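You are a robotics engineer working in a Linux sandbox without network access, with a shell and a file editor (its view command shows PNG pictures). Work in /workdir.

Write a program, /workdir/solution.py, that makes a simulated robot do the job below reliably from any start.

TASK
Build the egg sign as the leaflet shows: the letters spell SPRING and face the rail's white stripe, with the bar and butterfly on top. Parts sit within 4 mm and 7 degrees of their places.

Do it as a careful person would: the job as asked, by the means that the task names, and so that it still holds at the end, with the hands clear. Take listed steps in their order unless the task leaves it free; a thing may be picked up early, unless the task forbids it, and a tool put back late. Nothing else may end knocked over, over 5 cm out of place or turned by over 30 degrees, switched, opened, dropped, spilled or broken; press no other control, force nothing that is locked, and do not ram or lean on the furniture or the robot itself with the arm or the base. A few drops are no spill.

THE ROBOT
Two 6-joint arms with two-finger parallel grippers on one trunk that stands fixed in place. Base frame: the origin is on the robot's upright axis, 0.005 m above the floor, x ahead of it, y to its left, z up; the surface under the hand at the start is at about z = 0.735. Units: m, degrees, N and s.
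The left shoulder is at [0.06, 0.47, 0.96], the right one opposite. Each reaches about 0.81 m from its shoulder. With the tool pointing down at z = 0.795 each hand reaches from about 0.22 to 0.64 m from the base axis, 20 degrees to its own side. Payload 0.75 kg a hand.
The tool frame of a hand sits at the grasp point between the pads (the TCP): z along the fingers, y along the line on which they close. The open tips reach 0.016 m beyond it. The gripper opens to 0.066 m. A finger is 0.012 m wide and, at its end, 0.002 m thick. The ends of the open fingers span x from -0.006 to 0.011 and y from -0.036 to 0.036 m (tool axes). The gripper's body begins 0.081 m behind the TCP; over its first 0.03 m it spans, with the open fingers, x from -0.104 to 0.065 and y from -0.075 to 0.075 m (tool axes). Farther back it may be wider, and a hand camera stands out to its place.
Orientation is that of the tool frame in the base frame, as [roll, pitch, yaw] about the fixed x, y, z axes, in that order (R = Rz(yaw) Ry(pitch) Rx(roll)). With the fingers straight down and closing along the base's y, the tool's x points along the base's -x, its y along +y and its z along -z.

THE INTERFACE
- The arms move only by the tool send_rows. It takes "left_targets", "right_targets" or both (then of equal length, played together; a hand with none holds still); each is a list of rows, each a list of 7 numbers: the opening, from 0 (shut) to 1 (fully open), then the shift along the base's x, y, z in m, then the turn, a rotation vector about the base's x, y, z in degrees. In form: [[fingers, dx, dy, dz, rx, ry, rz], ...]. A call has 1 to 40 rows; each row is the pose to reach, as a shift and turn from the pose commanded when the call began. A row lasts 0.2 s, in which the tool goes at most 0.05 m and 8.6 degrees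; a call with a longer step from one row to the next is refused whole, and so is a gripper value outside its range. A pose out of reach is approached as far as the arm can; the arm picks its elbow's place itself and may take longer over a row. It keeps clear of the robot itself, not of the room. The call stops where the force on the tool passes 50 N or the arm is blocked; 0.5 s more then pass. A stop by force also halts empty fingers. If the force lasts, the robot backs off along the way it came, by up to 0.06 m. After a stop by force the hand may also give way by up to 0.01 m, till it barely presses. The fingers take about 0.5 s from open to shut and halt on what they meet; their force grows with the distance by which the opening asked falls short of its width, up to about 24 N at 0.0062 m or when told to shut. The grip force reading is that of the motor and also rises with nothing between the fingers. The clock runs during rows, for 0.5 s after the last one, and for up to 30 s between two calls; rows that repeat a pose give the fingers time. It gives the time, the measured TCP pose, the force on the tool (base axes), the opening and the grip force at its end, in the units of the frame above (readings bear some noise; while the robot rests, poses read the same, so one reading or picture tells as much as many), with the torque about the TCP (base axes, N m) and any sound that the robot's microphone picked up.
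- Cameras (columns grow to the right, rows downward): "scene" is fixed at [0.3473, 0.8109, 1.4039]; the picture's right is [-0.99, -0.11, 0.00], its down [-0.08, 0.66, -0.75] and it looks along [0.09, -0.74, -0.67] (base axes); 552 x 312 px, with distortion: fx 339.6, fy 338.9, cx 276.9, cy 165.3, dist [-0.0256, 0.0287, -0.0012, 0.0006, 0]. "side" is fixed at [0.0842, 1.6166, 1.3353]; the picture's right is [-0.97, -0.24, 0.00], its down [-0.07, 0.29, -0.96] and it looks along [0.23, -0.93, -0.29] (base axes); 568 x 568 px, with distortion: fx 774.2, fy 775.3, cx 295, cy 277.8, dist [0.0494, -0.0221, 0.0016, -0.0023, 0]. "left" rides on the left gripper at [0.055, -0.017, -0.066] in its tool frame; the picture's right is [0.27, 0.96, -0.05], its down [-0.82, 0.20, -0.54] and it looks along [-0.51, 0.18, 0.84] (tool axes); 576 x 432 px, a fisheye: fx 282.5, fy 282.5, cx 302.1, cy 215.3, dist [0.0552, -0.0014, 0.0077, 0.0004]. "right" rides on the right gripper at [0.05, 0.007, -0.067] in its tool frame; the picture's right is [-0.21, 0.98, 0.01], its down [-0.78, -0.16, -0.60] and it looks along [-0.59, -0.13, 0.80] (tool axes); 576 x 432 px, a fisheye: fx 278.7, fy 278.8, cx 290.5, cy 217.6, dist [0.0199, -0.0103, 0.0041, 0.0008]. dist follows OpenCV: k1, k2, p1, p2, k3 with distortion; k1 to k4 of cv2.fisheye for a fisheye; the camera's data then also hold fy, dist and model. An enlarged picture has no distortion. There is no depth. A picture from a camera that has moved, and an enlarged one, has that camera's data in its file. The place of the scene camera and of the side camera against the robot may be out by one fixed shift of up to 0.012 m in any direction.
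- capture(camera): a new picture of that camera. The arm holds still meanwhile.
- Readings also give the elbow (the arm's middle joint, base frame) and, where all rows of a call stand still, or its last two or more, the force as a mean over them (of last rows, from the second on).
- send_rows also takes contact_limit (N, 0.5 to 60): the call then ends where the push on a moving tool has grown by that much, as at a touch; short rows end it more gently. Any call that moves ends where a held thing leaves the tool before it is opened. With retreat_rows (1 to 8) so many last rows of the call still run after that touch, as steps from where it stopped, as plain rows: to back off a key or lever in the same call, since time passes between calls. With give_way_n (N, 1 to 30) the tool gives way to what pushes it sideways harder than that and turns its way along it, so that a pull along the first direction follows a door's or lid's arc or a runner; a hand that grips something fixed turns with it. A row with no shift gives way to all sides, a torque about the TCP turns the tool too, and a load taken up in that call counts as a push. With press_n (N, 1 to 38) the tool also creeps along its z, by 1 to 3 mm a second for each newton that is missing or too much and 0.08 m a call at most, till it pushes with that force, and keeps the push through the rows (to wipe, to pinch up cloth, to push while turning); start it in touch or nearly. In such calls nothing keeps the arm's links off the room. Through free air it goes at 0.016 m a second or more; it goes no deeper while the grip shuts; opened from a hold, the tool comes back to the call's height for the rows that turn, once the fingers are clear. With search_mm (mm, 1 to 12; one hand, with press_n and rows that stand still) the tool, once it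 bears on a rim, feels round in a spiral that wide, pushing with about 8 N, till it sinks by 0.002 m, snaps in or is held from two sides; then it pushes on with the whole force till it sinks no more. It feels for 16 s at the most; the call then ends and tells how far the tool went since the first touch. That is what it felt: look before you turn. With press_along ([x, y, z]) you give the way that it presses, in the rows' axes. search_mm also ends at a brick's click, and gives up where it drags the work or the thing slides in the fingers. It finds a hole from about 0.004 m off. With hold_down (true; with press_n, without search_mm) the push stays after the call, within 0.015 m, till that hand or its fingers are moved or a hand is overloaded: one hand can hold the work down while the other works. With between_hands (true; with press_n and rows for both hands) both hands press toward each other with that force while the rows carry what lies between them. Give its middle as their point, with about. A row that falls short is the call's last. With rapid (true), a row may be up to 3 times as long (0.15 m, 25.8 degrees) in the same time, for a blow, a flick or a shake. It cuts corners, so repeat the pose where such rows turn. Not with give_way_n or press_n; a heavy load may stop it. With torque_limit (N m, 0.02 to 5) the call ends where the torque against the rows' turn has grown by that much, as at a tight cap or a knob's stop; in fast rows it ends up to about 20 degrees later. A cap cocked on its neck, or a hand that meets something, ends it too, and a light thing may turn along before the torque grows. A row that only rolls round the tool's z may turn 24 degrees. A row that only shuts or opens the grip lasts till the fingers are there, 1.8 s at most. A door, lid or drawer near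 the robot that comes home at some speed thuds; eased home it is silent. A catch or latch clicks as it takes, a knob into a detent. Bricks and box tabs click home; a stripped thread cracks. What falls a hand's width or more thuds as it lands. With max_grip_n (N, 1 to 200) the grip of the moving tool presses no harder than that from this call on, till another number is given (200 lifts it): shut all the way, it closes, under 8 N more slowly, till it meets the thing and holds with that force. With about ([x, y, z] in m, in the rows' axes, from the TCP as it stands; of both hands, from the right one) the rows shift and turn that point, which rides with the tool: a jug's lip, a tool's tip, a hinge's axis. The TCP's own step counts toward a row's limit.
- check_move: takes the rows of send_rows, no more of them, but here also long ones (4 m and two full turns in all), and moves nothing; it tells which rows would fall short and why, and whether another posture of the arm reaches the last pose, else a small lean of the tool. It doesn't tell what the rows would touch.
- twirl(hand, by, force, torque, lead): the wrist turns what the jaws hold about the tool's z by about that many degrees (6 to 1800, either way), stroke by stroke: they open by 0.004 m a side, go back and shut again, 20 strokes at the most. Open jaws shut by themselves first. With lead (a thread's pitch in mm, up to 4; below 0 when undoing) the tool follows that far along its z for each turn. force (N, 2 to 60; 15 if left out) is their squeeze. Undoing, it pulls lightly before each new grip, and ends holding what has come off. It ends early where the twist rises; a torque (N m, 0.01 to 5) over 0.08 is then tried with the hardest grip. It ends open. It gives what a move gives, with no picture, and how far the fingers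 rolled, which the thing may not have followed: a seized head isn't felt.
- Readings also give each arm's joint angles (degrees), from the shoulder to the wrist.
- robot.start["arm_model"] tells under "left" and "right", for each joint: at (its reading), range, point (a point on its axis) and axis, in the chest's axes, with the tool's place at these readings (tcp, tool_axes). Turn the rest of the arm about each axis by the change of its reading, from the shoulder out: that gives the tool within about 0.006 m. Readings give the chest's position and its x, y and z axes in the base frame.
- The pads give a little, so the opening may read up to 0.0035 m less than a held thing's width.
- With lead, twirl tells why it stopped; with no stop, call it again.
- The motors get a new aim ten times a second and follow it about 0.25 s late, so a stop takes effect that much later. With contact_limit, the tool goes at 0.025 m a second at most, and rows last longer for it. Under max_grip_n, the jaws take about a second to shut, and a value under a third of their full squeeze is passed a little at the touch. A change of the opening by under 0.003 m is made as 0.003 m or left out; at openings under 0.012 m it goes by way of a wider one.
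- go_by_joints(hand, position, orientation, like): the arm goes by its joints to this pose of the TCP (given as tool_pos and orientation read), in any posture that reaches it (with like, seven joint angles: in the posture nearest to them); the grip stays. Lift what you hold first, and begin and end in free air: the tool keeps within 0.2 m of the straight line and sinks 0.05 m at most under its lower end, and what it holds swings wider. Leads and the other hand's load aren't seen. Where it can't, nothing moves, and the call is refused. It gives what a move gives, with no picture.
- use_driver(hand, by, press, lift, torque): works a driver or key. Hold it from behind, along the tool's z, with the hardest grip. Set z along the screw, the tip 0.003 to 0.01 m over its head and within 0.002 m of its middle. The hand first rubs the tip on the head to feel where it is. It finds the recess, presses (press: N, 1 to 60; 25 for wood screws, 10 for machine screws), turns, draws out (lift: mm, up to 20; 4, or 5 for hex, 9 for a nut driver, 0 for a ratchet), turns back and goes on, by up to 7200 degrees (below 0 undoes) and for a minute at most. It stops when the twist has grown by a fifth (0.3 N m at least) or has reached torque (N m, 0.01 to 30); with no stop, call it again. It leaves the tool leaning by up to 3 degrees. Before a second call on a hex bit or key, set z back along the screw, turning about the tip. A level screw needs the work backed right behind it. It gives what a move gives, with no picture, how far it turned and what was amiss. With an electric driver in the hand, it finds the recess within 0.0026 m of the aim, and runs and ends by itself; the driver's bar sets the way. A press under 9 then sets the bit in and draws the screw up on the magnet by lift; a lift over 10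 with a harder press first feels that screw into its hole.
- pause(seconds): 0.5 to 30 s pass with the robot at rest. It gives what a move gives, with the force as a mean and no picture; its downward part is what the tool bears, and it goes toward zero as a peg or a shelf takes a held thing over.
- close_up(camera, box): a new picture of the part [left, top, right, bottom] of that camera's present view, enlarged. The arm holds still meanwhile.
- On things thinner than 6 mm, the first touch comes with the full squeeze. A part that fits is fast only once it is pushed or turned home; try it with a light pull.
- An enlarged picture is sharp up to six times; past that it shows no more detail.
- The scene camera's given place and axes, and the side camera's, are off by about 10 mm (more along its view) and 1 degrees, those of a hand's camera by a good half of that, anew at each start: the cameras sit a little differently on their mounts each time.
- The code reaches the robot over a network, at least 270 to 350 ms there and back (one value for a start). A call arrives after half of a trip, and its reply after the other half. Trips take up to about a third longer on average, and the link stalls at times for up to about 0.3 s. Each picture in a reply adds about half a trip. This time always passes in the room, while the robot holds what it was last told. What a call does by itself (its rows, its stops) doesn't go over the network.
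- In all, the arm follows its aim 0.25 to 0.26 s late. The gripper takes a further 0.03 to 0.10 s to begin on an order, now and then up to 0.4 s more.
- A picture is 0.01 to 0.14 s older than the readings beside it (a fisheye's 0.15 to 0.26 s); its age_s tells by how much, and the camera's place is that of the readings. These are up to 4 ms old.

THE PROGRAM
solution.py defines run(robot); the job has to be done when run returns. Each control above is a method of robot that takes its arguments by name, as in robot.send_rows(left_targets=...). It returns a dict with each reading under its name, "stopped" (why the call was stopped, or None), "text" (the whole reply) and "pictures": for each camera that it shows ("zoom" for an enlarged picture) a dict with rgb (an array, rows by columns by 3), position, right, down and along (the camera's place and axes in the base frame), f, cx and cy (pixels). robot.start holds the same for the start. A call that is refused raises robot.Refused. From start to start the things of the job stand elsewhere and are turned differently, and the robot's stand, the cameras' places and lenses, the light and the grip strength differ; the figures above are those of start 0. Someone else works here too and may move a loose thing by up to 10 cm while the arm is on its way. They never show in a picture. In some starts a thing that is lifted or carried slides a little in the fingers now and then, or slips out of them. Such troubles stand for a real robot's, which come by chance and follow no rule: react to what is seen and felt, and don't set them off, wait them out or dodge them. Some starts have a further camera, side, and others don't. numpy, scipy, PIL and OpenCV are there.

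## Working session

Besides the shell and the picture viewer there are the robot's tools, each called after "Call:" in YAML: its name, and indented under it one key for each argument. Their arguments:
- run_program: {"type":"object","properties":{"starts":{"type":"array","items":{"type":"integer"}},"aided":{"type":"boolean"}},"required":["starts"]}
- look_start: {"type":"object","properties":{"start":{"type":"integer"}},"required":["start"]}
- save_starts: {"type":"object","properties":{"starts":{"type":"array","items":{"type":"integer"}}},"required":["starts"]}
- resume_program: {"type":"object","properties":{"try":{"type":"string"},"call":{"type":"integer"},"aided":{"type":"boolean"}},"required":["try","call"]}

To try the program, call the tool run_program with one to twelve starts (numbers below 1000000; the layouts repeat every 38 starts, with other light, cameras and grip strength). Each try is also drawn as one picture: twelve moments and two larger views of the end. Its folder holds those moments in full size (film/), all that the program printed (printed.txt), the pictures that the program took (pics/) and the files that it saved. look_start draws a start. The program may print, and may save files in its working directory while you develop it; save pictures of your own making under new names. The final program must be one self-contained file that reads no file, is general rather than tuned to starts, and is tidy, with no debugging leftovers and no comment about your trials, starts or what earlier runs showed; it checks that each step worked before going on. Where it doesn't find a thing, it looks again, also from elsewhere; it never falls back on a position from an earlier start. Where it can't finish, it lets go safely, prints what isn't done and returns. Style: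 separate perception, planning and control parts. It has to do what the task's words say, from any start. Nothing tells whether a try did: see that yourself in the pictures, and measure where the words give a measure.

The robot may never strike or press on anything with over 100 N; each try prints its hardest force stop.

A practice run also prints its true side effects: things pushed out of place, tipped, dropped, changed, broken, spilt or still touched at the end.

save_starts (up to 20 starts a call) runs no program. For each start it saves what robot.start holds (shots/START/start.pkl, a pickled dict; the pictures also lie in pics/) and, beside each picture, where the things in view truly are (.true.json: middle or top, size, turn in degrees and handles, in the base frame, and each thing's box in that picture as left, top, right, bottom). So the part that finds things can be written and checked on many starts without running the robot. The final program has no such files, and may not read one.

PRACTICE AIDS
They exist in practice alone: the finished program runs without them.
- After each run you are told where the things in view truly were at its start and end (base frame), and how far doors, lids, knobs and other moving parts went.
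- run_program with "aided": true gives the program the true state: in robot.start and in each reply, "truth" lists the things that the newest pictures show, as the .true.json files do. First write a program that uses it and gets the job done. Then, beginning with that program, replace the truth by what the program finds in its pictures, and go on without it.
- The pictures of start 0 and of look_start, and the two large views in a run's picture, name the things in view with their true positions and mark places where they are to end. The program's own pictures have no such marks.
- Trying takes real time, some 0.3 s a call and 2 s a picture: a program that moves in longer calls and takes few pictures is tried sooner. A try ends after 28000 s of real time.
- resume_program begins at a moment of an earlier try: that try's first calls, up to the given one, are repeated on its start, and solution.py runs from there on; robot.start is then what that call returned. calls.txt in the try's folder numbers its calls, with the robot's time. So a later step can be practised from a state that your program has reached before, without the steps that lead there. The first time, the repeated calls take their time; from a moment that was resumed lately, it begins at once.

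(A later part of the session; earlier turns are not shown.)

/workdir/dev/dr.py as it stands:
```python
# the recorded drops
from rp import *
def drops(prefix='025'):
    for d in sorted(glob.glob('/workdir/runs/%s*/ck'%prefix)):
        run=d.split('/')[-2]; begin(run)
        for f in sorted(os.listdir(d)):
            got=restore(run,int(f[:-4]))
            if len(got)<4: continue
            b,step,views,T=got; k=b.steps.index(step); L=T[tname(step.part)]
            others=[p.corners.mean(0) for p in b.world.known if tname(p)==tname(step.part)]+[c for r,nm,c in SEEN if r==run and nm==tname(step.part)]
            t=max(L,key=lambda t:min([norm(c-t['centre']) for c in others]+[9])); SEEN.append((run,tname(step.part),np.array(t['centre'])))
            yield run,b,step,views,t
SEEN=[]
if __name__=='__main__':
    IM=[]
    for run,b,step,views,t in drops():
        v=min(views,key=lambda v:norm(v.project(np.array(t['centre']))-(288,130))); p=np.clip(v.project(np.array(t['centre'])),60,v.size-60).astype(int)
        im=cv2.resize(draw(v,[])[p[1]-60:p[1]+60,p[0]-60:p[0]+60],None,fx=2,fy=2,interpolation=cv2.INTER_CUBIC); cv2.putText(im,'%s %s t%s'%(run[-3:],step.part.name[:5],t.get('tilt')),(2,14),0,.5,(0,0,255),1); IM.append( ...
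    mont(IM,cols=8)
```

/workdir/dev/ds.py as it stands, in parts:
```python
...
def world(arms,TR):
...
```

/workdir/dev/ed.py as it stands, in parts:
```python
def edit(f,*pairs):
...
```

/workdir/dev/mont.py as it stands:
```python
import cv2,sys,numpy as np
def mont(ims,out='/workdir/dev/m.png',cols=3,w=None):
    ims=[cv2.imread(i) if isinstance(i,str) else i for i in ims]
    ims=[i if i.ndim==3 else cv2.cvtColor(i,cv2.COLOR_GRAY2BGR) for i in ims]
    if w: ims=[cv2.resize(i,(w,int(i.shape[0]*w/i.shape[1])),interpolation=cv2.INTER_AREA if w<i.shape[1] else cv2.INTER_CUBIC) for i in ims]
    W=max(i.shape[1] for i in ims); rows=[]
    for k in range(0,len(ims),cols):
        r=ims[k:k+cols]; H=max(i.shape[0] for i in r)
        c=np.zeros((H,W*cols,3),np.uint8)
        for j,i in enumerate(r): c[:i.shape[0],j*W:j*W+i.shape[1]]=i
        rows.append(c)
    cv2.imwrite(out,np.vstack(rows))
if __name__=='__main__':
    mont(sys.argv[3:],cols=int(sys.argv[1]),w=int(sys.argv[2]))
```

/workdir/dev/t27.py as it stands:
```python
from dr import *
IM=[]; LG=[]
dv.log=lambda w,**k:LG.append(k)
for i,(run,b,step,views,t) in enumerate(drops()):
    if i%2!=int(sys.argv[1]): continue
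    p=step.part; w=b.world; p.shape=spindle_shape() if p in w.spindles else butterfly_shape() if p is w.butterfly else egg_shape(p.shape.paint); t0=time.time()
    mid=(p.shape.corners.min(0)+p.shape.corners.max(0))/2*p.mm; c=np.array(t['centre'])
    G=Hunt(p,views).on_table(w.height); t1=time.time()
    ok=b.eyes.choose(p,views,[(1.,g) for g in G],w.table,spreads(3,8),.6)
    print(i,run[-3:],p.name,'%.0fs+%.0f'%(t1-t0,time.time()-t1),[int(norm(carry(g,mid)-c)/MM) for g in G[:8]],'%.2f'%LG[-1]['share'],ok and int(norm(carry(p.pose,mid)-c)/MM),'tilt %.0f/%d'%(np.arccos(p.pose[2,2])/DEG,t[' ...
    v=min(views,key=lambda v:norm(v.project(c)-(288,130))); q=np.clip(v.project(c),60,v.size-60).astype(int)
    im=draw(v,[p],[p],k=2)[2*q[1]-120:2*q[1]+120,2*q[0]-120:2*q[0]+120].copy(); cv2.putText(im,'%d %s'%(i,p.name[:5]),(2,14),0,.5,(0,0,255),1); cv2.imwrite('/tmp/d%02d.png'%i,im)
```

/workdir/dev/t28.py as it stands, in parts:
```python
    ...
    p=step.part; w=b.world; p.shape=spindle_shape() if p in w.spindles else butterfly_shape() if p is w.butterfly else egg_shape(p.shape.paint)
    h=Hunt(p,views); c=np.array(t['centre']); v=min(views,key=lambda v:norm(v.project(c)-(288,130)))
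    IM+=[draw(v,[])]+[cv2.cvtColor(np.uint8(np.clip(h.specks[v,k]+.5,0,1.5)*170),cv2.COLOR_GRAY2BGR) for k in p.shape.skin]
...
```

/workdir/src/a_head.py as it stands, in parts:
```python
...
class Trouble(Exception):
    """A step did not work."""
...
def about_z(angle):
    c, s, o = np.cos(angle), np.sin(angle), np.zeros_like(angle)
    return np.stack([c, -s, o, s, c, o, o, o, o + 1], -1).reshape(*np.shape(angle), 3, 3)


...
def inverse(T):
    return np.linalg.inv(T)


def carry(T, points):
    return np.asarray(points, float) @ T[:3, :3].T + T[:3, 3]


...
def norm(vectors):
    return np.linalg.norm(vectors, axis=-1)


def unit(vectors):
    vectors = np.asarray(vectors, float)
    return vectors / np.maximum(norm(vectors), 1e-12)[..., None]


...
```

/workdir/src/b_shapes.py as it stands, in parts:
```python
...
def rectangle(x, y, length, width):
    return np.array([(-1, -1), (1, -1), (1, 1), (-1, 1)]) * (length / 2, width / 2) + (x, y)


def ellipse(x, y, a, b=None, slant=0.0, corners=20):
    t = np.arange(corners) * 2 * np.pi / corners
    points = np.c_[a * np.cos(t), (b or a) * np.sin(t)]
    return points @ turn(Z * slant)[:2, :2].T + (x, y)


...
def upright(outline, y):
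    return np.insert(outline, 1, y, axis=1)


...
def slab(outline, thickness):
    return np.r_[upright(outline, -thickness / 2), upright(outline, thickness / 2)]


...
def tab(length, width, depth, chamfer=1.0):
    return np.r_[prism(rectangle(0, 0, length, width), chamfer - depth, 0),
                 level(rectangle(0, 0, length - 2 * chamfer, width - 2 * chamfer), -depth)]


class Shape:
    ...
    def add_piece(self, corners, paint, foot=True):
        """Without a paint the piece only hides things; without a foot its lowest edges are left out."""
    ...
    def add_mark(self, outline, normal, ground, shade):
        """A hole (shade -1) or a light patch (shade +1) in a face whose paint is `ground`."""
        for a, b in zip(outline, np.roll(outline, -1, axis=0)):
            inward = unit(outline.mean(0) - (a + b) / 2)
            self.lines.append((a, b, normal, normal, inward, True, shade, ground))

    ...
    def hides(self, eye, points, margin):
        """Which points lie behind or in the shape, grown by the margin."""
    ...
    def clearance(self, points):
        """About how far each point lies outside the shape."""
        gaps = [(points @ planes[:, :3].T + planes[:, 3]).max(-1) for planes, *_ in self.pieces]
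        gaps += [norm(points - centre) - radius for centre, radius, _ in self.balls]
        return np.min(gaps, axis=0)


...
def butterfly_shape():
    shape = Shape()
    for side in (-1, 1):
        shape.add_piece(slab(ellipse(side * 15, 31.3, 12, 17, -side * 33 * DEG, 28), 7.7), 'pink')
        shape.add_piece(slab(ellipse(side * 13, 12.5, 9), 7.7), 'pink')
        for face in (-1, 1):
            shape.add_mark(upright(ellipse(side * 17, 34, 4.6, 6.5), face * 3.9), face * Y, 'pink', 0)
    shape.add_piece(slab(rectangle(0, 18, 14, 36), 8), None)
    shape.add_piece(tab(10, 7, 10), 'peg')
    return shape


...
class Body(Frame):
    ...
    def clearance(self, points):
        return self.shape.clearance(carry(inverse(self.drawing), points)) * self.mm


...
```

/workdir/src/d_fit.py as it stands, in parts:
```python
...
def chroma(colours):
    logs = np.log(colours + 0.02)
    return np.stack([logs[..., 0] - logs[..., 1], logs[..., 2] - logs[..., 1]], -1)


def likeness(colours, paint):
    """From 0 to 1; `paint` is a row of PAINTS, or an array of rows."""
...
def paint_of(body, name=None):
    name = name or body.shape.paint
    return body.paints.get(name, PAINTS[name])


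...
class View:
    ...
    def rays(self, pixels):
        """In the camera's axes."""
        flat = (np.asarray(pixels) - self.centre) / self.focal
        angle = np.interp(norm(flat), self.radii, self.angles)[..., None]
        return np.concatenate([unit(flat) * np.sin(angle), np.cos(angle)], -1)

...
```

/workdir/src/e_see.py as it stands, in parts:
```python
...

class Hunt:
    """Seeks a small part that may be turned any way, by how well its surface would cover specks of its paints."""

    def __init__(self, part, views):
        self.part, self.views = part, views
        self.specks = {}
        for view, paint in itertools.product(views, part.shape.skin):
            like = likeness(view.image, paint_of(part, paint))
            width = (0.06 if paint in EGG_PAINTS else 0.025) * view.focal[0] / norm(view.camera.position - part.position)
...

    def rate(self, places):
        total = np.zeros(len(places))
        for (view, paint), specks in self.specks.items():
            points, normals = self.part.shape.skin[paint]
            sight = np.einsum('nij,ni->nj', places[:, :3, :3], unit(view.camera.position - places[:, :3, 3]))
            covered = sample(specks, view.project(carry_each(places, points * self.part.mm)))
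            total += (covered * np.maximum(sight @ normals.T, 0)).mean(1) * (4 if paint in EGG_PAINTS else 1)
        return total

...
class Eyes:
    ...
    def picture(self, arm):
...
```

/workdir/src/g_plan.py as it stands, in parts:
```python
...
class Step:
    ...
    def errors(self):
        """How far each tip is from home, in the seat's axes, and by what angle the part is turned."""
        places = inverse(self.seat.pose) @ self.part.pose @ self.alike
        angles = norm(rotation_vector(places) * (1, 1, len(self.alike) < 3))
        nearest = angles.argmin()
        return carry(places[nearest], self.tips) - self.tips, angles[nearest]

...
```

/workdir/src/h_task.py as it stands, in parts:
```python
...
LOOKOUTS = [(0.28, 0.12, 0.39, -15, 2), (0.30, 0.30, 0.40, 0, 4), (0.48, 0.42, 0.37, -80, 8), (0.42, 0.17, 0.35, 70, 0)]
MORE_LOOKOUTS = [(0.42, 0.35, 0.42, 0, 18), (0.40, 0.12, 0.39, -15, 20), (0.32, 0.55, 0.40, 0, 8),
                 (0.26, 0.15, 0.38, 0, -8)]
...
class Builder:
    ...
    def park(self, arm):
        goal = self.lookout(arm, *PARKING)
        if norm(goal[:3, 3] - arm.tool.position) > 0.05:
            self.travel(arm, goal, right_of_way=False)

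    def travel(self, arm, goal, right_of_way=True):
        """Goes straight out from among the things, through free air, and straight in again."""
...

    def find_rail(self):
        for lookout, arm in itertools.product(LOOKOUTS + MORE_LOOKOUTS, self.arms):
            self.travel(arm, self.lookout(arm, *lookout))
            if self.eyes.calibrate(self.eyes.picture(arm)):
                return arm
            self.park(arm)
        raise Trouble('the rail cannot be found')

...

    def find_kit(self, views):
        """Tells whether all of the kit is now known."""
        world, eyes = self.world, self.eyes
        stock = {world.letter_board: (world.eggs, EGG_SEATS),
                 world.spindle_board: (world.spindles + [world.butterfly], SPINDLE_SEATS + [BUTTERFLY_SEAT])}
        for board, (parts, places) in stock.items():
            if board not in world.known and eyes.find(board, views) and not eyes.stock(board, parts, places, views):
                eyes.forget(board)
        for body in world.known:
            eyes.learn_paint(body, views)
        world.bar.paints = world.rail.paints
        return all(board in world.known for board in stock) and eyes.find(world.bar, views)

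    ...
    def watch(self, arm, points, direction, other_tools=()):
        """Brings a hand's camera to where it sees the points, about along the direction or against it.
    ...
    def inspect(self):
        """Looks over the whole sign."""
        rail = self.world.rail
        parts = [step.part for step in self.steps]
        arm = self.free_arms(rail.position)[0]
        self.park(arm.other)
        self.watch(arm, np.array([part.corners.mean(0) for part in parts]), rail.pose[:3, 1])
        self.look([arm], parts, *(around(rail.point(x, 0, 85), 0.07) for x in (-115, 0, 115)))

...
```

View /workdir/dev/m.png

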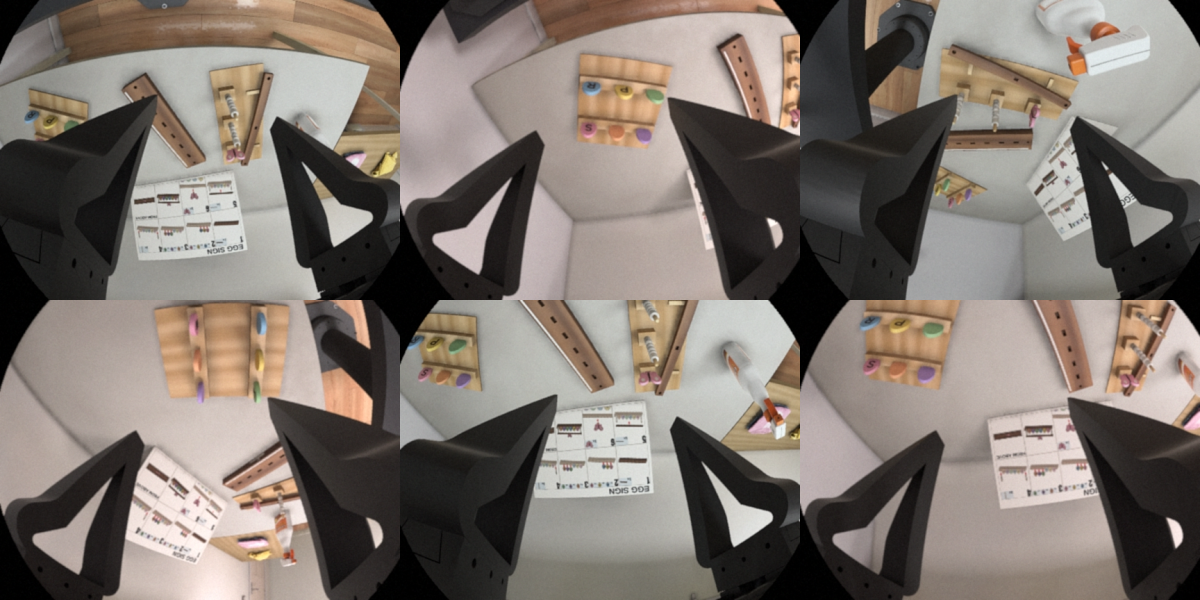

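```bash
cd /workdir/dev; cat ed.py; python - <<'E'
from ed import edit
edit('h_task.py',(('    def find_rail(self):','    def find_kit(self, views):'),'''    def view_rail(self, arm, bearing=0):
        """Looks at the whole rail from a side, and tells whether the view fits."""
        rail = self.world.rail
        outward = unit((rail.position - arm.kinematics.shoulder) * (1, 1, 0))
        self.watch(arm, carry(rail.drawing, RAIL_TOP * (1.2, 2, 1)), about_z(bearing * DEG) @ outward - 1.5 * Z)
        return self.eyes.calibrate(self.eyes.picture(arm))

    def find_rail(self):
        for lookout, arm in itertools.product(LOOKOUTS + MORE_LOOKOUTS, self.arms):
            self.travel(arm, self.lookout(arm, *lookout))
            whole = self.eyes.calibrate(self.eyes.picture(arm))
            glimpsed = self.world.rail.parent is not None
            if whole or (glimpsed and self.view_rail(arm)):
                return arm
            self.park(arm)
        raise Trouble('the rail cannot be found')

    def calibrate(self, arm):
        """Looks at the rail from three sides, which tells the errors of the arm's joints."""
        good = 0
        for bearing in (0, 70, -70, -35, 35, 0):
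            good += self.view_rail(arm, bearing)
            log('calibrate', good=good, errors=(arm.errors.state[:6] / DEG).round(1))
            if good == 3:
                return
        raise Trouble('the views of the %s camera do not agree' % arm.side)

'''))
E
sed -n '/def view_rail/,/def find_kit/p' ../src/h_task.py | tail -8; grep -n -B8 -A8 TROUBLE ../runs/028_start183/log.txt | cut -c1-200
```

```text
def edit(f,*pairs):
    f='/workdir/src/'+f if '/' not in f else f
    s=open(f).read()
    for a,b in pairs:
        if isinstance(a,tuple):
            assert s.count(a[0])==1,('start',s.count(a[0]),a[0]); i=s.index(a[0]); j=s.index(a[1],i) if a[1] else len(s); s=s[:i]+b+s[j:]
        else:
            assert s.count(a)==1,(s.count(a),a); s=s.replace(a,b)
    open(f,'w').write(s)
        for bearing in (0, 70, -70, -35, 35, 0):
            good += self.view_rail(arm, bearing)
            log('calibrate', good=good, errors=(arm.errors.state[:6] / DEG).round(1))
            if good == 3:
                return
        raise Trouble('the views of the %s camera do not agree' % arm.side)

    def find_kit(self, views):
19-#38 chose body=bar share=0.8429 found=True
20-#38 DONE rai -2,5,-5/0 | let -3,2,-5/-0 | spi -3,7,-5/0 | bar -1,7,-8/0 tilt 14/0 83s
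21-#41 scores rai=100/19 let=95/533 egg=97/107
22-#41 == slide -160.0,0.0,0.0/0.0,-0.0,-60.0 side=left
23-#44 scores rai=98/132
24-#47 scores rai=97/205
25-#55 grip -0.1,-0.6,-13.4/0.0,-0.1,0.1 op38.7 F-10,9,20
26-#55 shut op38.7 F-10,9,20 width=0.03359
27:#59 TROUBLE the fingers missed the rail
28-#59 == slide -160.0,0.0,0.0/0.0,-0.0,-60.0 side=left
29-#62 scores rai=97/115
30-#65 scores rai=98/203
31-#72 grip -0.6,0.4,-3.8/0.1,0.2,0.0 op38.9 F-4,3,6
32-#73 shut op33.4 F-4,5,7 width=0.03357
33-#74   (true: slotted sign rail moved [-147.    5.    0.])
34-#74 slid -11.2,-2.7,-4.1/0.7,0.8,-1.6 op34.8 F5,-3,2
35-#80 scores rai=98/153 let=87/143
--
275-#568   tips at=[[1.6, 0.2, -0.2]] angle=0.9882
276-#576 scores rai=86/1287 let=100/86 spi=94/45 but=80/632 bar=82/829
277-#576   tips at=[[0.1, -0.1, -0.3]] angle=0.9587
278-#576 DONE rai -4,2,-2/-0 | but -3,3,-2/0 1200s
279-#582 scores rai=83/1459 let=93/28 egg=96/107 spi=74/71 but=59/340 bar=62/453
280-#582 chose body=spindle 1 share=0.73 found=False
281-#582 chose body=bar share=0.73 found=False
282-#582 look lost=['spindle 1']
283:#582 TROUBLE lost sight of the spindle 1
284-#587 scores rai=85/1485 let=81/50 egg=95/102 spi=79/108 but=64/328 bar=68/427
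285-#587 chose body=spindle 1 share=0.73 found=False
286-#587 chose body=bar share=0.73 found=False
```

```bash
cd /workdir/dev; R=../runs/028_start183/ov; python mont.py 4 480 $R/044.jpg $R/046.jpg $R/047.jpg $R/065.jpg $R/579.jpg $R/580.jpg $R/581.jpg $R/582.jpg; cat ../src/d_fit.py
```

```text
# ====================================================================== perception: pictures and edges

# Each paint: log(red / green), log(blue / green), how far its hue may be off, and its least and most
# brightness against the table's. These are first guesses; each body's own paint is measured once it is found.
PAINTS = {
    'brown': (0.25, -0.26, 0.3, 0.10, 0.70),
    'pine': (0.17, -0.38, 0.3, 0.35, 1.15),
    'peg': (0.17, -0.34, 0.4, 0.12, 1.15),
    'table': (0.03, -0.06, 0.5, 0.38, 1.60),
    'white': (0.05, -0.08, 0.6, 0.20, 2.00),
    'black': (0.05, -0.05, 0.9, 0.00, 0.42),
    'pink': (0.40, 0.06, 0.3, 0.14, 1.50),
    'yellow': (0.12, -0.74, 0.2, 0.14, 1.50),
    'blue': (-0.26, 0.19, 0.3, 0.14, 1.50),
    'green': (-0.24, -0.33, 0.3, 0.14, 1.50),
    'purple': (0.19, 0.31, 0.3, 0.14, 1.50),
    'orange': (0.35, -0.43, 0.3, 0.14, 1.50),
}


def sample(image, pixels):
    flat = np.asarray(pixels, np.float32).reshape(-1, 2)
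    width = 1024
    grid = np.resize(flat, (len(flat) // width + 1, width, 2))
    values = cv2.remap(image, grid, None, cv2.INTER_LINEAR, borderMode=cv2.BORDER_REPLICATE)
    return values.reshape(-1, *image.shape[2:])[:len(flat)].reshape(*np.shape(pixels)[:-1], *image.shape[2:])


def chroma(colours):
    logs = np.log(colours + 0.02)
    return np.stack([logs[..., 0] - logs[..., 1], logs[..., 2] - logs[..., 1]], -1)


def likeness(colours, paint):
    """From 0 to 1; `paint` is a row of PAINTS, or an array of rows."""
    paint = np.asarray(paint, np.float32)
    depth, hue, miss = norm(paint[..., :2]), unit(paint[..., :2]), chroma(colours) - paint[..., :2]
    off = (((miss * hue).sum(-1) / (0.06 + 0.35 * depth)) ** 2
           + ((miss[..., 0] * hue[..., 1] - miss[..., 1] * hue[..., 0]) / (0.05 + paint[..., 2] * depth)) ** 2)
    light = colours.mean(-1)
    beyond = np.maximum(np.maximum(paint[..., 3] / (light + 1e-3), light / paint[..., 4]) - 1, 0)
    return 1 / (1 + off ** 2 / 2 + (5 * beyond) ** 2)


def paint_of(body, name=None):
    name = name or body.shape.paint
    return body.paints.get(name, PAINTS[name])


def table_colour(rgb):
    """The colour of the light, nearly grey surface that fills most of a wide picture."""
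    colours = cv2.resize(rgb, None, fx=0.2, fy=0.2, interpolation=cv2.INTER_AREA).reshape(-1, 3).astype(float)
    least = colours.min(1)
    return np.median(colours[least >= np.percentile(least, 85)], axis=0)


class View:
    """A picture with its lens and the frame of its camera. Colours are given against the table's."""

    def __init__(self, picture, camera, covers, wide=None):
        rgb = np.ascontiguousarray(picture['rgb'])
        self.camera, self.covers = camera, covers
        self.size = np.array(rgb.shape[1::-1])
        self.focal = np.array([picture['f'], picture.get('fy', picture['f'])])
        self.centre = np.array([picture['cx'], picture['cy']])
        self.fisheye = picture.get('model') == 'fisheye'
        self.angles = np.linspace(0, 1.5 if self.fisheye else 1.3, 1500)
        k = picture.get('dist', np.zeros(5))
        if self.fisheye:
            self.radii = self.angles * np.polyval([k[3], k[2], k[1], k[0], 1], self.angles ** 2)
        else:
            self.radii = np.tan(self.angles) * np.polyval([k[1], k[0], 1], np.tan(self.angles) ** 2)
        image = cv2.GaussianBlur(rgb.astype(np.float32), (0, 0), 0.7)
        self.image = image / np.float32(table_colour(rgb) if wide is None else self.exposure(image, wide))

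    def exposure(self, image, wide):
        """What the table's colour would be in this enlarged picture, judged by the wide one."""
        pixels = np.stack(np.meshgrid(*(np.linspace(10, size - 10, 24) for size in self.size)), -1).reshape(-1, 2)
        known = sample(wide.image, wide.project(carry(self.camera.pose, self.rays(pixels))))
        light = known.mean(1) >= min(0.35, np.median(known.mean(1)))
        return np.median((sample(image, pixels)[light] + 1) / (known[light] + 0.005), axis=0)

    def project(self, points):
        local = carry(inverse(self.camera.pose), points)
        radius = np.interp(np.arctan2(norm(local[..., :2]), local[..., 2]), self.angles, self.radii, right=9.0)
        return unit(local[..., :2]) * radius[..., None] * self.focal + self.centre

    def rays(self, pixels):
        """In the camera's axes."""
        flat = (np.asarray(pixels) - self.centre) / self.focal
        angle = np.interp(norm(flat), self.radii, self.angles)[..., None]
        return np.concatenate([unit(flat) * np.sin(angle), np.cos(angle)], -1)

    def contains(self, pixels, border=4):
        inside = ((pixels >= border) & (pixels < self.size - border)).all(-1)
        if self.fisheye:
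            inside &= norm(pixels - self.size / 2) < 0.5 * self.size[0]
        return inside

    def sees(self, points, bodies, owner=None):
        """Which points are in the picture and hidden neither by these bodies nor by the hands."""
        seen = self.contains(self.project(points))
        for body in dict.fromkeys([*bodies, *self.covers]):
            back = inverse(body.drawing)
            margin = -0.1 if body is owner else 0.8
            seen[seen] = ~body.shape.hides(carry(back, self.camera.position), carry(back, points[seen]), margin)
        return seen


class Outline:
    """The edges of one body that one view should show, and where it does show them."""

    def __init__(self, view, body, others, spacing=5.0):
        self.view, self.body = view, body
        eye = carry(inverse(body.drawing), view.camera.position)
        edges = body.shape.edges(eye, spacing / view.focal[0])
        seen = view.sees(carry(body.drawing, edges[0]), [body, *others], body)
        self.points, self.tangents, self.away, self.shade, paints, self.worth = (column[seen] for column in edges)
        self.paints = np.array([paint_of(body, paint) for paint in paints], np.float32).reshape(-1, 5)
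        distance = norm(self.points - eye).mean() if len(self) else np.inf
        self.blur = max(1.0, 0.25 * view.focal[0] / distance)
        self.project()

    def __len__(self):
        return len(self.points)

    def project(self):
        points = [self.points, self.points + self.tangents * 0.1, self.points + self.away * 0.1]
        self.pixels, ahead, aside = self.view.project(carry(self.body.drawing, points))
        self.along = unit(ahead - self.pixels)
        normals = self.along[:, ::-1] * (1, -1)
        self.normals = normals * np.sign((normals * (aside - self.pixels)).sum(1))[:, None]

    def strength(self, inner, outer, some=slice(None)):
        """How much pairs of colours, (..., edge point, 3), look like the two sides of these edges."""
        change = (outer - inner) / (0.15 + (outer + inner).mean(-1, keepdims=True) / 2)
        lighter = change.mean(-1)
        contrast = np.sqrt(lighter ** 2 + 2 * ((change - lighter[..., None]) ** 2).sum(-1))
        contrast = np.where(self.shade[some] == 0, contrast, np.maximum(lighter * self.shade[some], 0))
        goes_on = 0.7 * likeness(outer, self.paints[some]) * (self.shade[some] == 0)
        return contrast ** 2 / (contrast ** 2 + 0.02) * likeness(inner, self.paints[some]) * (1 - goes_on)

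    def note(self, pixels, along, weights):
        """Keeps where the edges were found, as the planes through them and the camera."""
        self.planes = unit(np.cross(self.view.rays(pixels - along), self.view.rays(pixels + along)))
        self.weights = weights

    def locate(self, reach):
        """Seeks the outline as a whole, shifted by up to `reach` pixels and turned a little: first in rough steps,
        then more finely round the best places."""
        step = max(1.5, reach / 15)
        middle = self.pixels.mean(0)
        most = 0.6 * reach / self.view.focal[0]
        count = int(most * norm(self.pixels - middle).mean() / step / 1.5 + 0.5)
        strides = np.array([step, step, most / (count + 0.5)])
        some = slice(None, None, len(self) // 90 + 1)

        def placed(moves, pixels):
            return (pixels - middle) @ about_z(-moves[..., 2])[..., :2, :2] + middle + moves[..., None, :2]

        def rate(moves, gap):
            pixels = placed(moves, self.pixels[some])
            sides = [sample(self.view.image, pixels + side * max(2.0, gap) * self.normals[some]) for side in (-1, 1)]
            return self.strength(*sides, some).mean(1) * (1 - 0.2 * (norm(moves[:, :2]) / reach) ** 2)

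        steps = np.arange(-(reach // step), reach // step + 1)
        moves = box(steps, steps, range(-count, count + 1)) * strides
        moves = moves[norm(moves[:, :2]) <= reach]
        moves = moves[np.argsort(-rate(moves, 0.8 * step))[:16]]
        moves = (moves[:, None] + box(*[(-1, 0, 1)] * 3) * strides / 3).reshape(-1, 3)
        scores = rate(moves, 0.6 * step)
        best = moves[scores.argmax()]
        self.note(placed(best, self.pixels), self.along @ about_z(-best[2])[:2, :2], np.full(len(self), scores.max() ** 2))

    def match(self, reach):
        """Seeks each edge point by itself, within `reach` pixels."""
        steps = np.arange(-int(reach) - 4, int(reach) + 5)
        lines = self.pixels + steps[:, None, None] * self.normals
        colours = sum(sample(self.view.image, lines + k * self.along) for k in (-1.2, 0, 1.2)) / 3
        slope = norm(colours[2:] - colours[:-2])
        before, here, after = slope[1:-3], slope[2:-2], slope[3:-1]
        strength = self.strength((colours[:-6] + colours[1:-5]) / 2, (colours[5:-1] + colours[6:]) / 2)
        strength = strength * ((here >= before) & (here > after))
        steep = np.sqrt(here / (here.max(0) + 1e-9))
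        best = (strength * steep * np.exp(-0.7 * (steps[3:-3, None] / reach) ** 2)).argmax(0), np.arange(len(self))
        fine = 0.5 * (after - before)[best] / np.maximum((2 * here - before - after)[best], 1e-9)
        self.offsets = steps[3:-3][best[0]] + np.clip(fine, -0.5, 0.5)
        weights = np.where(strength[best] > 0.1, strength[best], 0)
        self.note(self.pixels + self.offsets[:, None] * self.normals, self.along, weights)

    def agreement(self):
        """Which edge points the picture shows where they should be."""
        tolerance = 1.5 * self.blur
        self.project()
        self.match(tolerance + 1)
        return (self.weights > 0) & (np.abs(self.offsets) < tolerance)

    def doubtful(self):
        """How much each edge point has the body's paint on both sides, so that it may be there and not show."""
        inner, outer = (likeness(sample(self.view.image, self.pixels + side * self.blur * self.normals), self.paints)
                        for side in (-2.5, 2.5))
        return inner * outer * (self.shade == 0)

    def relative_pose(self):
        return (inverse(self.view.camera.pose) @ self.body.drawing)[:3].ravel()

    def equations(self):
        """The matrix that turns the relative pose into the misses, in pixels."""
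        distance = norm(carry(self.body.drawing, self.points) - self.view.camera.position)
        rows = self.planes[:, :, None] * np.c_[self.points, np.ones(len(self))][:, None, :]
        return rows.reshape(-1, 12) * (self.view.focal[0] / distance)[:, None]


class Belief:
    """All that perception estimates (calibration, scale, poses), with its joint covariance.
    Each fit to new pictures is one step of an iterated Kalman filter."""

    def __init__(self):
        self.sizes = {}
        self.covariance = np.zeros((0, 0))

    def places(self):
        ends = np.cumsum(list(self.sizes.values()))
        return {unknown: np.arange(end - size, end) for (unknown, size), end in zip(self.sizes.items(), ends)}

    def drop(self, unknown):
        if unknown in self.sizes:
            place = self.places()[unknown]
            self.covariance = np.delete(np.delete(self.covariance, place, 0), place, 1)
            del self.sizes[unknown]

    def doubt(self, unknown, spread, axes=None):
        """Adds to the uncertainty of something, along its own axes or the given ones, or begins to estimate it."""
        if unknown not in self.sizes:
            self.sizes[unknown] = len(spread)
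            self.covariance = np.pad(self.covariance, (0, len(spread)))
        more = np.zeros((len(spread), len(self.covariance)))
        more[:, self.places()[unknown]] = np.diag(spread) @ (np.eye(len(spread)) if axes is None else axes)
        self.covariance = self.covariance + more.T @ more

    def renew(self, unknown, spread):
        self.drop(unknown)
        self.doubt(unknown, spread)

    def tie(self, body, camera, free):
        """Notes that a body's place was taken from a camera, and so is off by as much as the camera is."""
        seen = inverse(camera.pose) @ body.pose
        follows = np.eye(len(self.covariance))
        places = self.places()
        for unknown, place in places.items():
            state = unknown.state
            for column, step in zip(place, 1e-5 * np.eye(len(place)) if unknown is not body else []):
                unknown.step_from(state, step)
                change = inverse(body.pose) @ camera.pose @ seen
                follows[places[body], column] = free * np.r_[change[:3, 3], change[[2, 0, 1], [1, 2, 0]]] / 1e-5
            unknown.state = state
        self.covariance = follows @ self.covariance @ follows.T

    def spread(self, unknown):
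        return np.sqrt(np.maximum(self.covariance.diagonal()[self.places()[unknown]], 0))

    def snapshot(self):
        return {unknown: unknown.state for unknown in self.sizes}, dict(self.sizes), self.covariance

    def restore(self, snapshot):
        for unknown, state in snapshot[0].items():
            unknown.state = state
        self.sizes, self.covariance = dict(snapshot[1]), snapshot[2]

    def slopes(self, outlines):
        """How the outlines' relative poses change with each estimated number."""
        def relative_poses(unknown, step):
            state = unknown.state
            unknown.step_from(state, step)
            result = np.array([outline.relative_pose() for outline in touched])
            unknown.state = state
            return result

        now = np.array([outline.relative_pose() for outline in outlines])
        slopes = np.zeros((len(outlines), 12, len(self.covariance)))
        for unknown, place in self.places().items():
            touched = outlines
            changed = np.flatnonzero(norm(relative_poses(unknown, np.full(len(place), 1e-3)) - now) > 1e-10)
            touched = [outlines[k] for k in changed]
            for column, step in zip(place, 1e-5 * np.eye(len(place)) if touched else []):
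                slopes[changed, :, column] = (relative_poses(unknown, step) - now[changed]) / 1e-5
        return slopes


class Fit:
    """Moves a belief so that each body lies on its edges in its view."""

    def __init__(self, belief, pairs, others):
        self.belief, self.pairs, self.others = belief, pairs, others
        self.start = belief.snapshot()[0]
        variances, axes = np.linalg.eigh(belief.covariance)
        self.root = axes * np.sqrt(np.maximum(variances, 0))
        self.values = np.zeros(len(variances))
        self.normal = np.eye(len(variances))
        self.outlines = {}

    def run(self):
        if not self.draw():
            return self
        reach = self.reaches()
        rough = {pair: max(2.0, min(reach[pair], 110) / 12) for pair, outline in self.outlines.items()
                 if reach[pair] > 7 and len(outline) >= 25}
        for pair in rough:
            self.outlines[pair].locate(min(reach[pair], 110))
        if rough:
            self.adjust(rough)
            self.adjust(rough)
            if not self.draw():
                return self
        reach = {pair: np.clip(pixels + 2 * rough.get(pair, 0), 4, 22) for pair, pixels in self.reaches().items()}
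        for stage in range(6):
            if stage == 3 and not self.draw():
                break
            reach = {pair: max(2.5, reach.get(pair, 4) * (0.6 if stage else 1)) for pair in self.outlines}
            for pair, outline in self.outlines.items():
                outline.project()
                outline.match(reach[pair])
            self.adjust({pair: max(0.4 * pixels, self.outlines[pair].blur) for pair, pixels in reach.items()})
        self.belief.covariance = self.root @ np.linalg.solve(self.normal, self.root.T)
        return self

    def draw(self):
        outlines = {pair: Outline(*pair, self.others) for pair in self.pairs}
        self.outlines = {pair: outline for pair, outline in outlines.items() if len(outline) > 3}
        if self.outlines:
            self.slopes = dict(zip(self.outlines, self.belief.slopes(list(self.outlines.values())) @ self.root))
        return bool(self.outlines)

    def reaches(self):
        """How many pixels from where it is expected each outline may lie."""
        root = np.linalg.cholesky(inverse(self.normal))
        result = {}
        for pair, outline in self.outlines.items():
            outline.note(outline.pixels, outline.along, None)
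            result[pair] = 2.5 * np.percentile(norm(outline.equations() @ (self.slopes[pair] @ root)), 85)
        return result

    def adjust(self, tolerances):
        """One robust least-squares step toward the edges that were found."""
        outlines = [self.outlines[pair] for pair in tolerances]
        rows = [outline.equations() for outline in outlines]
        misses = [row @ outline.relative_pose() for row, outline in zip(rows, outlines)]
        step = np.zeros(len(self.values))
        for wider in (30, 8, 3, 1.5, 1, 1):
            self.normal, pull = np.eye(len(step)), self.values.copy()
            for (pair, tolerance), outline, row, miss in zip(tolerances.items(), outlines, rows, misses):
                slope = self.slopes[pair]
                left = (miss + row @ (slope @ step)) / (wider * tolerance)
                weighted = row.T * (outline.weights / (1 + left ** 2) ** 2 / (1.5 * tolerance) ** 2)
                self.normal += slope.T @ (weighted @ row) @ slope
                pull += slope.T @ (weighted @ miss)
            step = -np.linalg.solve(self.normal, pull)
        self.values += step
        change = self.root @ self.values
        for unknown, place in self.belief.places().items():
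            unknown.step_from(self.start[unknown], change[place])

    def agreement(self, bodies):
        """The share of these bodies' edge points that are where they should be, and how many were looked at."""
        outlines = [outline for outline in self.outlines.values() if outline.body in bodies]
        hits = misses = 0.0
        for outline in outlines:
            agrees = outline.agreement()
            hits += outline.worth @ agrees
            misses += outline.worth @ (~agrees * (1 - 0.75 * outline.doubtful()))
        return hits / max(hits + misses, 1), sum(map(len, outlines))
```

View /workdir/dev/m.png

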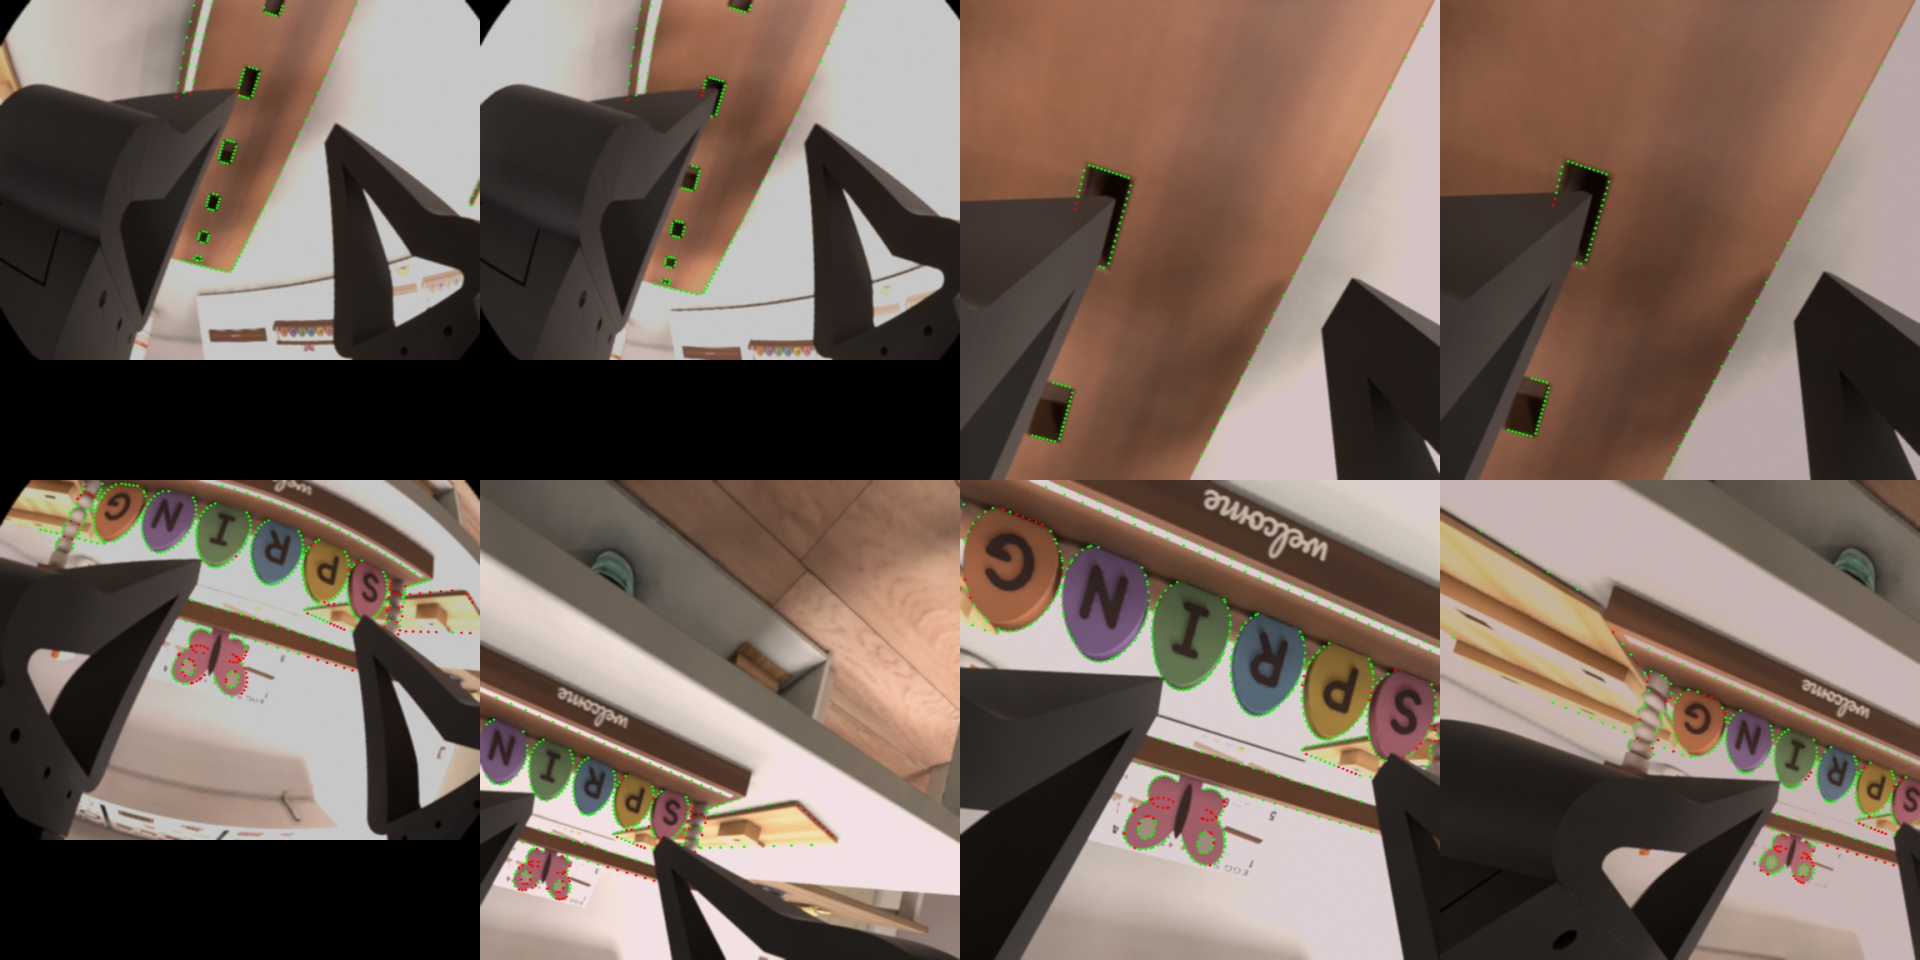

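```bash
cd /workdir/dev; export OMP_NUM_THREADS=1; python - <<'E'
from ed import edit
edit('b_shapes.py',(("    for side in (-1, 1):\n        shape.add_piece(slab(ellipse(side * 15","    shape.add_piece(tab(10, 7, 10), 'peg')"),'''    for side in (-1, 1):
        shape.add_piece(slab(ellipse(side * 15, 31.3, 12, 17, -side * 33 * DEG, 28), 7.7), 'pink')
        shape.add_piece(slab(ellipse(side * 13, 12.5, 9), 7.7), 'pink')
    shape.add_piece(slab(rectangle(0, 18, 14, 36), 8), None)
    shape.lines = [line for line in shape.lines if shape.clearance((line[0] + line[1]) * (0.5, 0, 0.5)) > -0.5]
    for side, face in itertools.product((-1, 1), repeat=2):
        shape.add_mark(upright(ellipse(side * 17, 34, 4.6, 6.5), face * 3.9), face * Y, 'pink', 0)
'''))
edit('h_task.py',('''        """Looks over the whole sign."""
        rail = self.world.rail
        parts = [step.part for step in self.steps]
''','''        """Looks over the whole sign. Where the bar sits right, so do the spindles."""
        rail = self.world.rail
        parts = [step.part for step in self.steps if step.part not in self.world.spindles]
'''))
edit('e_see.py',(('class Hunt:','    def rate(self, places):'),'''def strangeness(view, bodies, distance):
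    """From 0 to 1, how much each pixel differs both from its surroundings and from the known bodies seen there."""
    width = int(np.clip(0.1 * view.focal[0] / distance, 15, 250)) | 1
    ground = cv2.medianBlur(np.uint8(np.minimum(view.image, 2) * 127), width) / 127
    odd = norm(np.log((view.image + 0.02) / (ground + 0.02))) / 0.15
    pixels = np.stack(np.meshgrid(*(np.arange(1, size, 3) for size in view.size)), -1)
    ends = carry(view.camera.pose, 2 * view.rays(pixels.reshape(-1, 2)))
    hues = chroma(view.image)
    for body in bodies:
        back = inverse(body.drawing)
        covered = body.shape.hides(carry(back, view.camera.position), carry(back, ends), 3).reshape(pixels.shape[:2])
        covered = cv2.resize(np.uint8(covered), view.size) > 0
        if covered.sum() > 20:
            off = hues[covered] - np.median(hues[covered], axis=0)
            usual = np.cov(off[norm(off) <= np.percentile(norm(off), 70)].T) + 0.008 ** 2 * np.eye(2)
            odd[covered] = np.minimum(odd[covered], np.sqrt((off @ inverse(usual) * off).sum(1)) / 5)
    return np.float32(1 - 1 / (1 + odd ** 4))


class Hunt:
    """Seeks a small part that may be turned any way, by how well its surface would cover specks of its paints."""

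    def __init__(self, part, views, known):
        self.part, self.views = part, views
        self.specks = {}
        for view in views:
            strange = strangeness(view, [body for body in known if body is not part],
                                  norm(view.camera.position - part.position))
            for paint in part.shape.skin:
                specks = likeness(view.image, paint_of(part, paint)) * strange
                other = 1 - np.maximum(specks, likeness(view.image, PAINTS['black']))
                self.specks[view, paint] = np.pad((specks - 0.3 * other)[1:-1, 1:-1], 1)

'''))
E
cat t28.py; sed -i 's/Hunt(p,views)/Hunt(p,views,b.world.known)/' t27.py t28.py; (python t27.py 0 > /tmp/a0 & python t27.py 1 > /tmp/a1; wait); cat /tmp/a0 /tmp/a1 | sort -n
```

```text
from dr import *
IM=[]
for i,(run,b,step,views,t) in enumerate(drops()):
    if i not in map(int,sys.argv[1:]): continue
    p=step.part; w=b.world; p.shape=spindle_shape() if p in w.spindles else butterfly_shape() if p is w.butterfly else egg_shape(p.shape.paint)
    h=Hunt(p,views); c=np.array(t['centre']); v=min(views,key=lambda v:norm(v.project(c)-(288,130)))
    IM+=[draw(v,[])]+[cv2.cvtColor(np.uint8(np.clip(h.specks[v,k]+.5,0,1.5)*170),cv2.COLOR_GRAY2BGR) for k in p.shape.skin]
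mont(IM,cols=6,w=330)
0 127 egg S 3s+1 [369, 357, 376, 345, 378, 1130, 1130, 1112] 0.62 369 tilt 48/93
1 127 spindle 1 3s+1 [414, 436, 418, 417, 441, 415, 414, 425] 0.60 False tilt 0/98
2 127 butterfly 3s+1 [571, 553, 570, 598, 584, 587, 609, 571] 0.60 False tilt 44/90
3 127 egg P 3s+1 [12, 10, 4, 6, 10, 11, 39, 15] 0.86 3 tilt 98/90
4 127 egg I 3s+1 [6, 10, 6, 8, 8, 9, 13, 6] 0.91 5 tilt 89/92
5 127 egg G 3s+1 [253, 261, 276, 252, 246, 245, 242, 229] 0.60 False tilt 2/90
6 127 egg R 3s+1 [4, 15, 8, 24, 6, 9, 35, 9] 0.91 3 tilt 63/62
7 129 egg S 3s+1 [8, 30, 2, 30, 22, 60, 9, 20] 0.84 32 tilt 33/95
8 129 spindle 1 3s+1 [364, 348, 323, 320, 320, 324, 304, 333] 0.61 352 tilt 145/90
9 129 butterfly 3s+1 [22, 1071, 658, 631, 663, 628, 986, 985] 0.80 17 tilt 96/97
10 129 egg P 3s+1 [50, 41, 31, 23, 16, 10, 11, 17] 1.00 14 tilt 85/86
11 129 spindle 2 3s+1 [121, 124, 179, 19, 125, 28, 196, 183] 0.64 26 tilt 110/90
12 129 egg I 3s+1 [216, 235, 220, 203, 223, 220, 213, 191] 0.60 False tilt 4/30
13 129 egg R 3s+1 [175, 177, 180, 184, 171, 172, 175, 185] 0.79 184 tilt 94/90
14 131 egg S 3s+1 [6, 7, 10, 9, 4, 19, 10, 8] 0.86 6 tilt 97/90
15 131 spindle 1 3s+1 [815, 753, 850, 740, 720, 796, 788, 764] 0.60 False tilt 8/90
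16 131 butterfly 3s+1 [21, 16, 20, 6, 15, 27, 19, 9] 0.91 5 tilt 89/90
17 131 egg P 3s+1 [7, 9, 10, 8, 5, 14, 13, 31] 0.97 8 tilt 94/90
18 131 spindle 2 3s+1 [278, 296, 262, 266, 251, 283, 277, 260] 0.71 235 tilt 102/99
19 131 egg I 3s+1 [7, 14, 9, 15, 27, 36, 12, 32] 0.99 6 tilt 92/90
20 131 egg G 3s+1 [361, 354, 350, 364, 359, 352, 338, 357] 0.66 354 tilt 138/90
21 131 egg R 3s+1 [29, 38, 20, 71, 86, 94, 49, 62] 0.63 37 tilt 44/0
22 132 spindle 1 3s+1 [491, 478, 474, 465, 227, 468, 243, 251] 0.60 False tilt 1/90
23 132 butterfly 3s+1 [3, 5, 9, 9, 6, 23, 12, 9] 0.98 4 tilt 91/90
24 132 egg P 3s+1 [4, 1, 12, 501, 16, 492, 23, 464] 1.00 3 tilt 89/90
25 132 spindle 2 3s+1 [542, 537, 516, 529, 524, 494, 509, 323] 0.67 546 tilt 84/90
26 132 egg I 3s+1 [107, 108, 108, 109, 104, 106, 105, 107] 0.60 False tilt 3/90
27 132 egg G 3s+0 [672, 660, 615, 605, 633, 625, 573, 603] 0.60 False tilt 0/90
28 132 egg R 3s+1 [10, 5, 9, 5, 11, 56, 5, 7] 0.95 4 tilt 90/90
```

```bash
cd /workdir/dev; export OMP_NUM_THREADS=1; grep -n "def strangeness\|def view_rail\|so do the spindles" ../src/*.py; python t28.py 0 1 2 5 15 22 20 27
```

```text
../src/e_see.py:107:def strangeness(view, bodies, distance):
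../src/h_task.py:81:    def view_rail(self, arm, bearing=0):
../src/h_task.py:437:        """Looks over the whole sign. Where the bar sits right, so do the spindles."""
```

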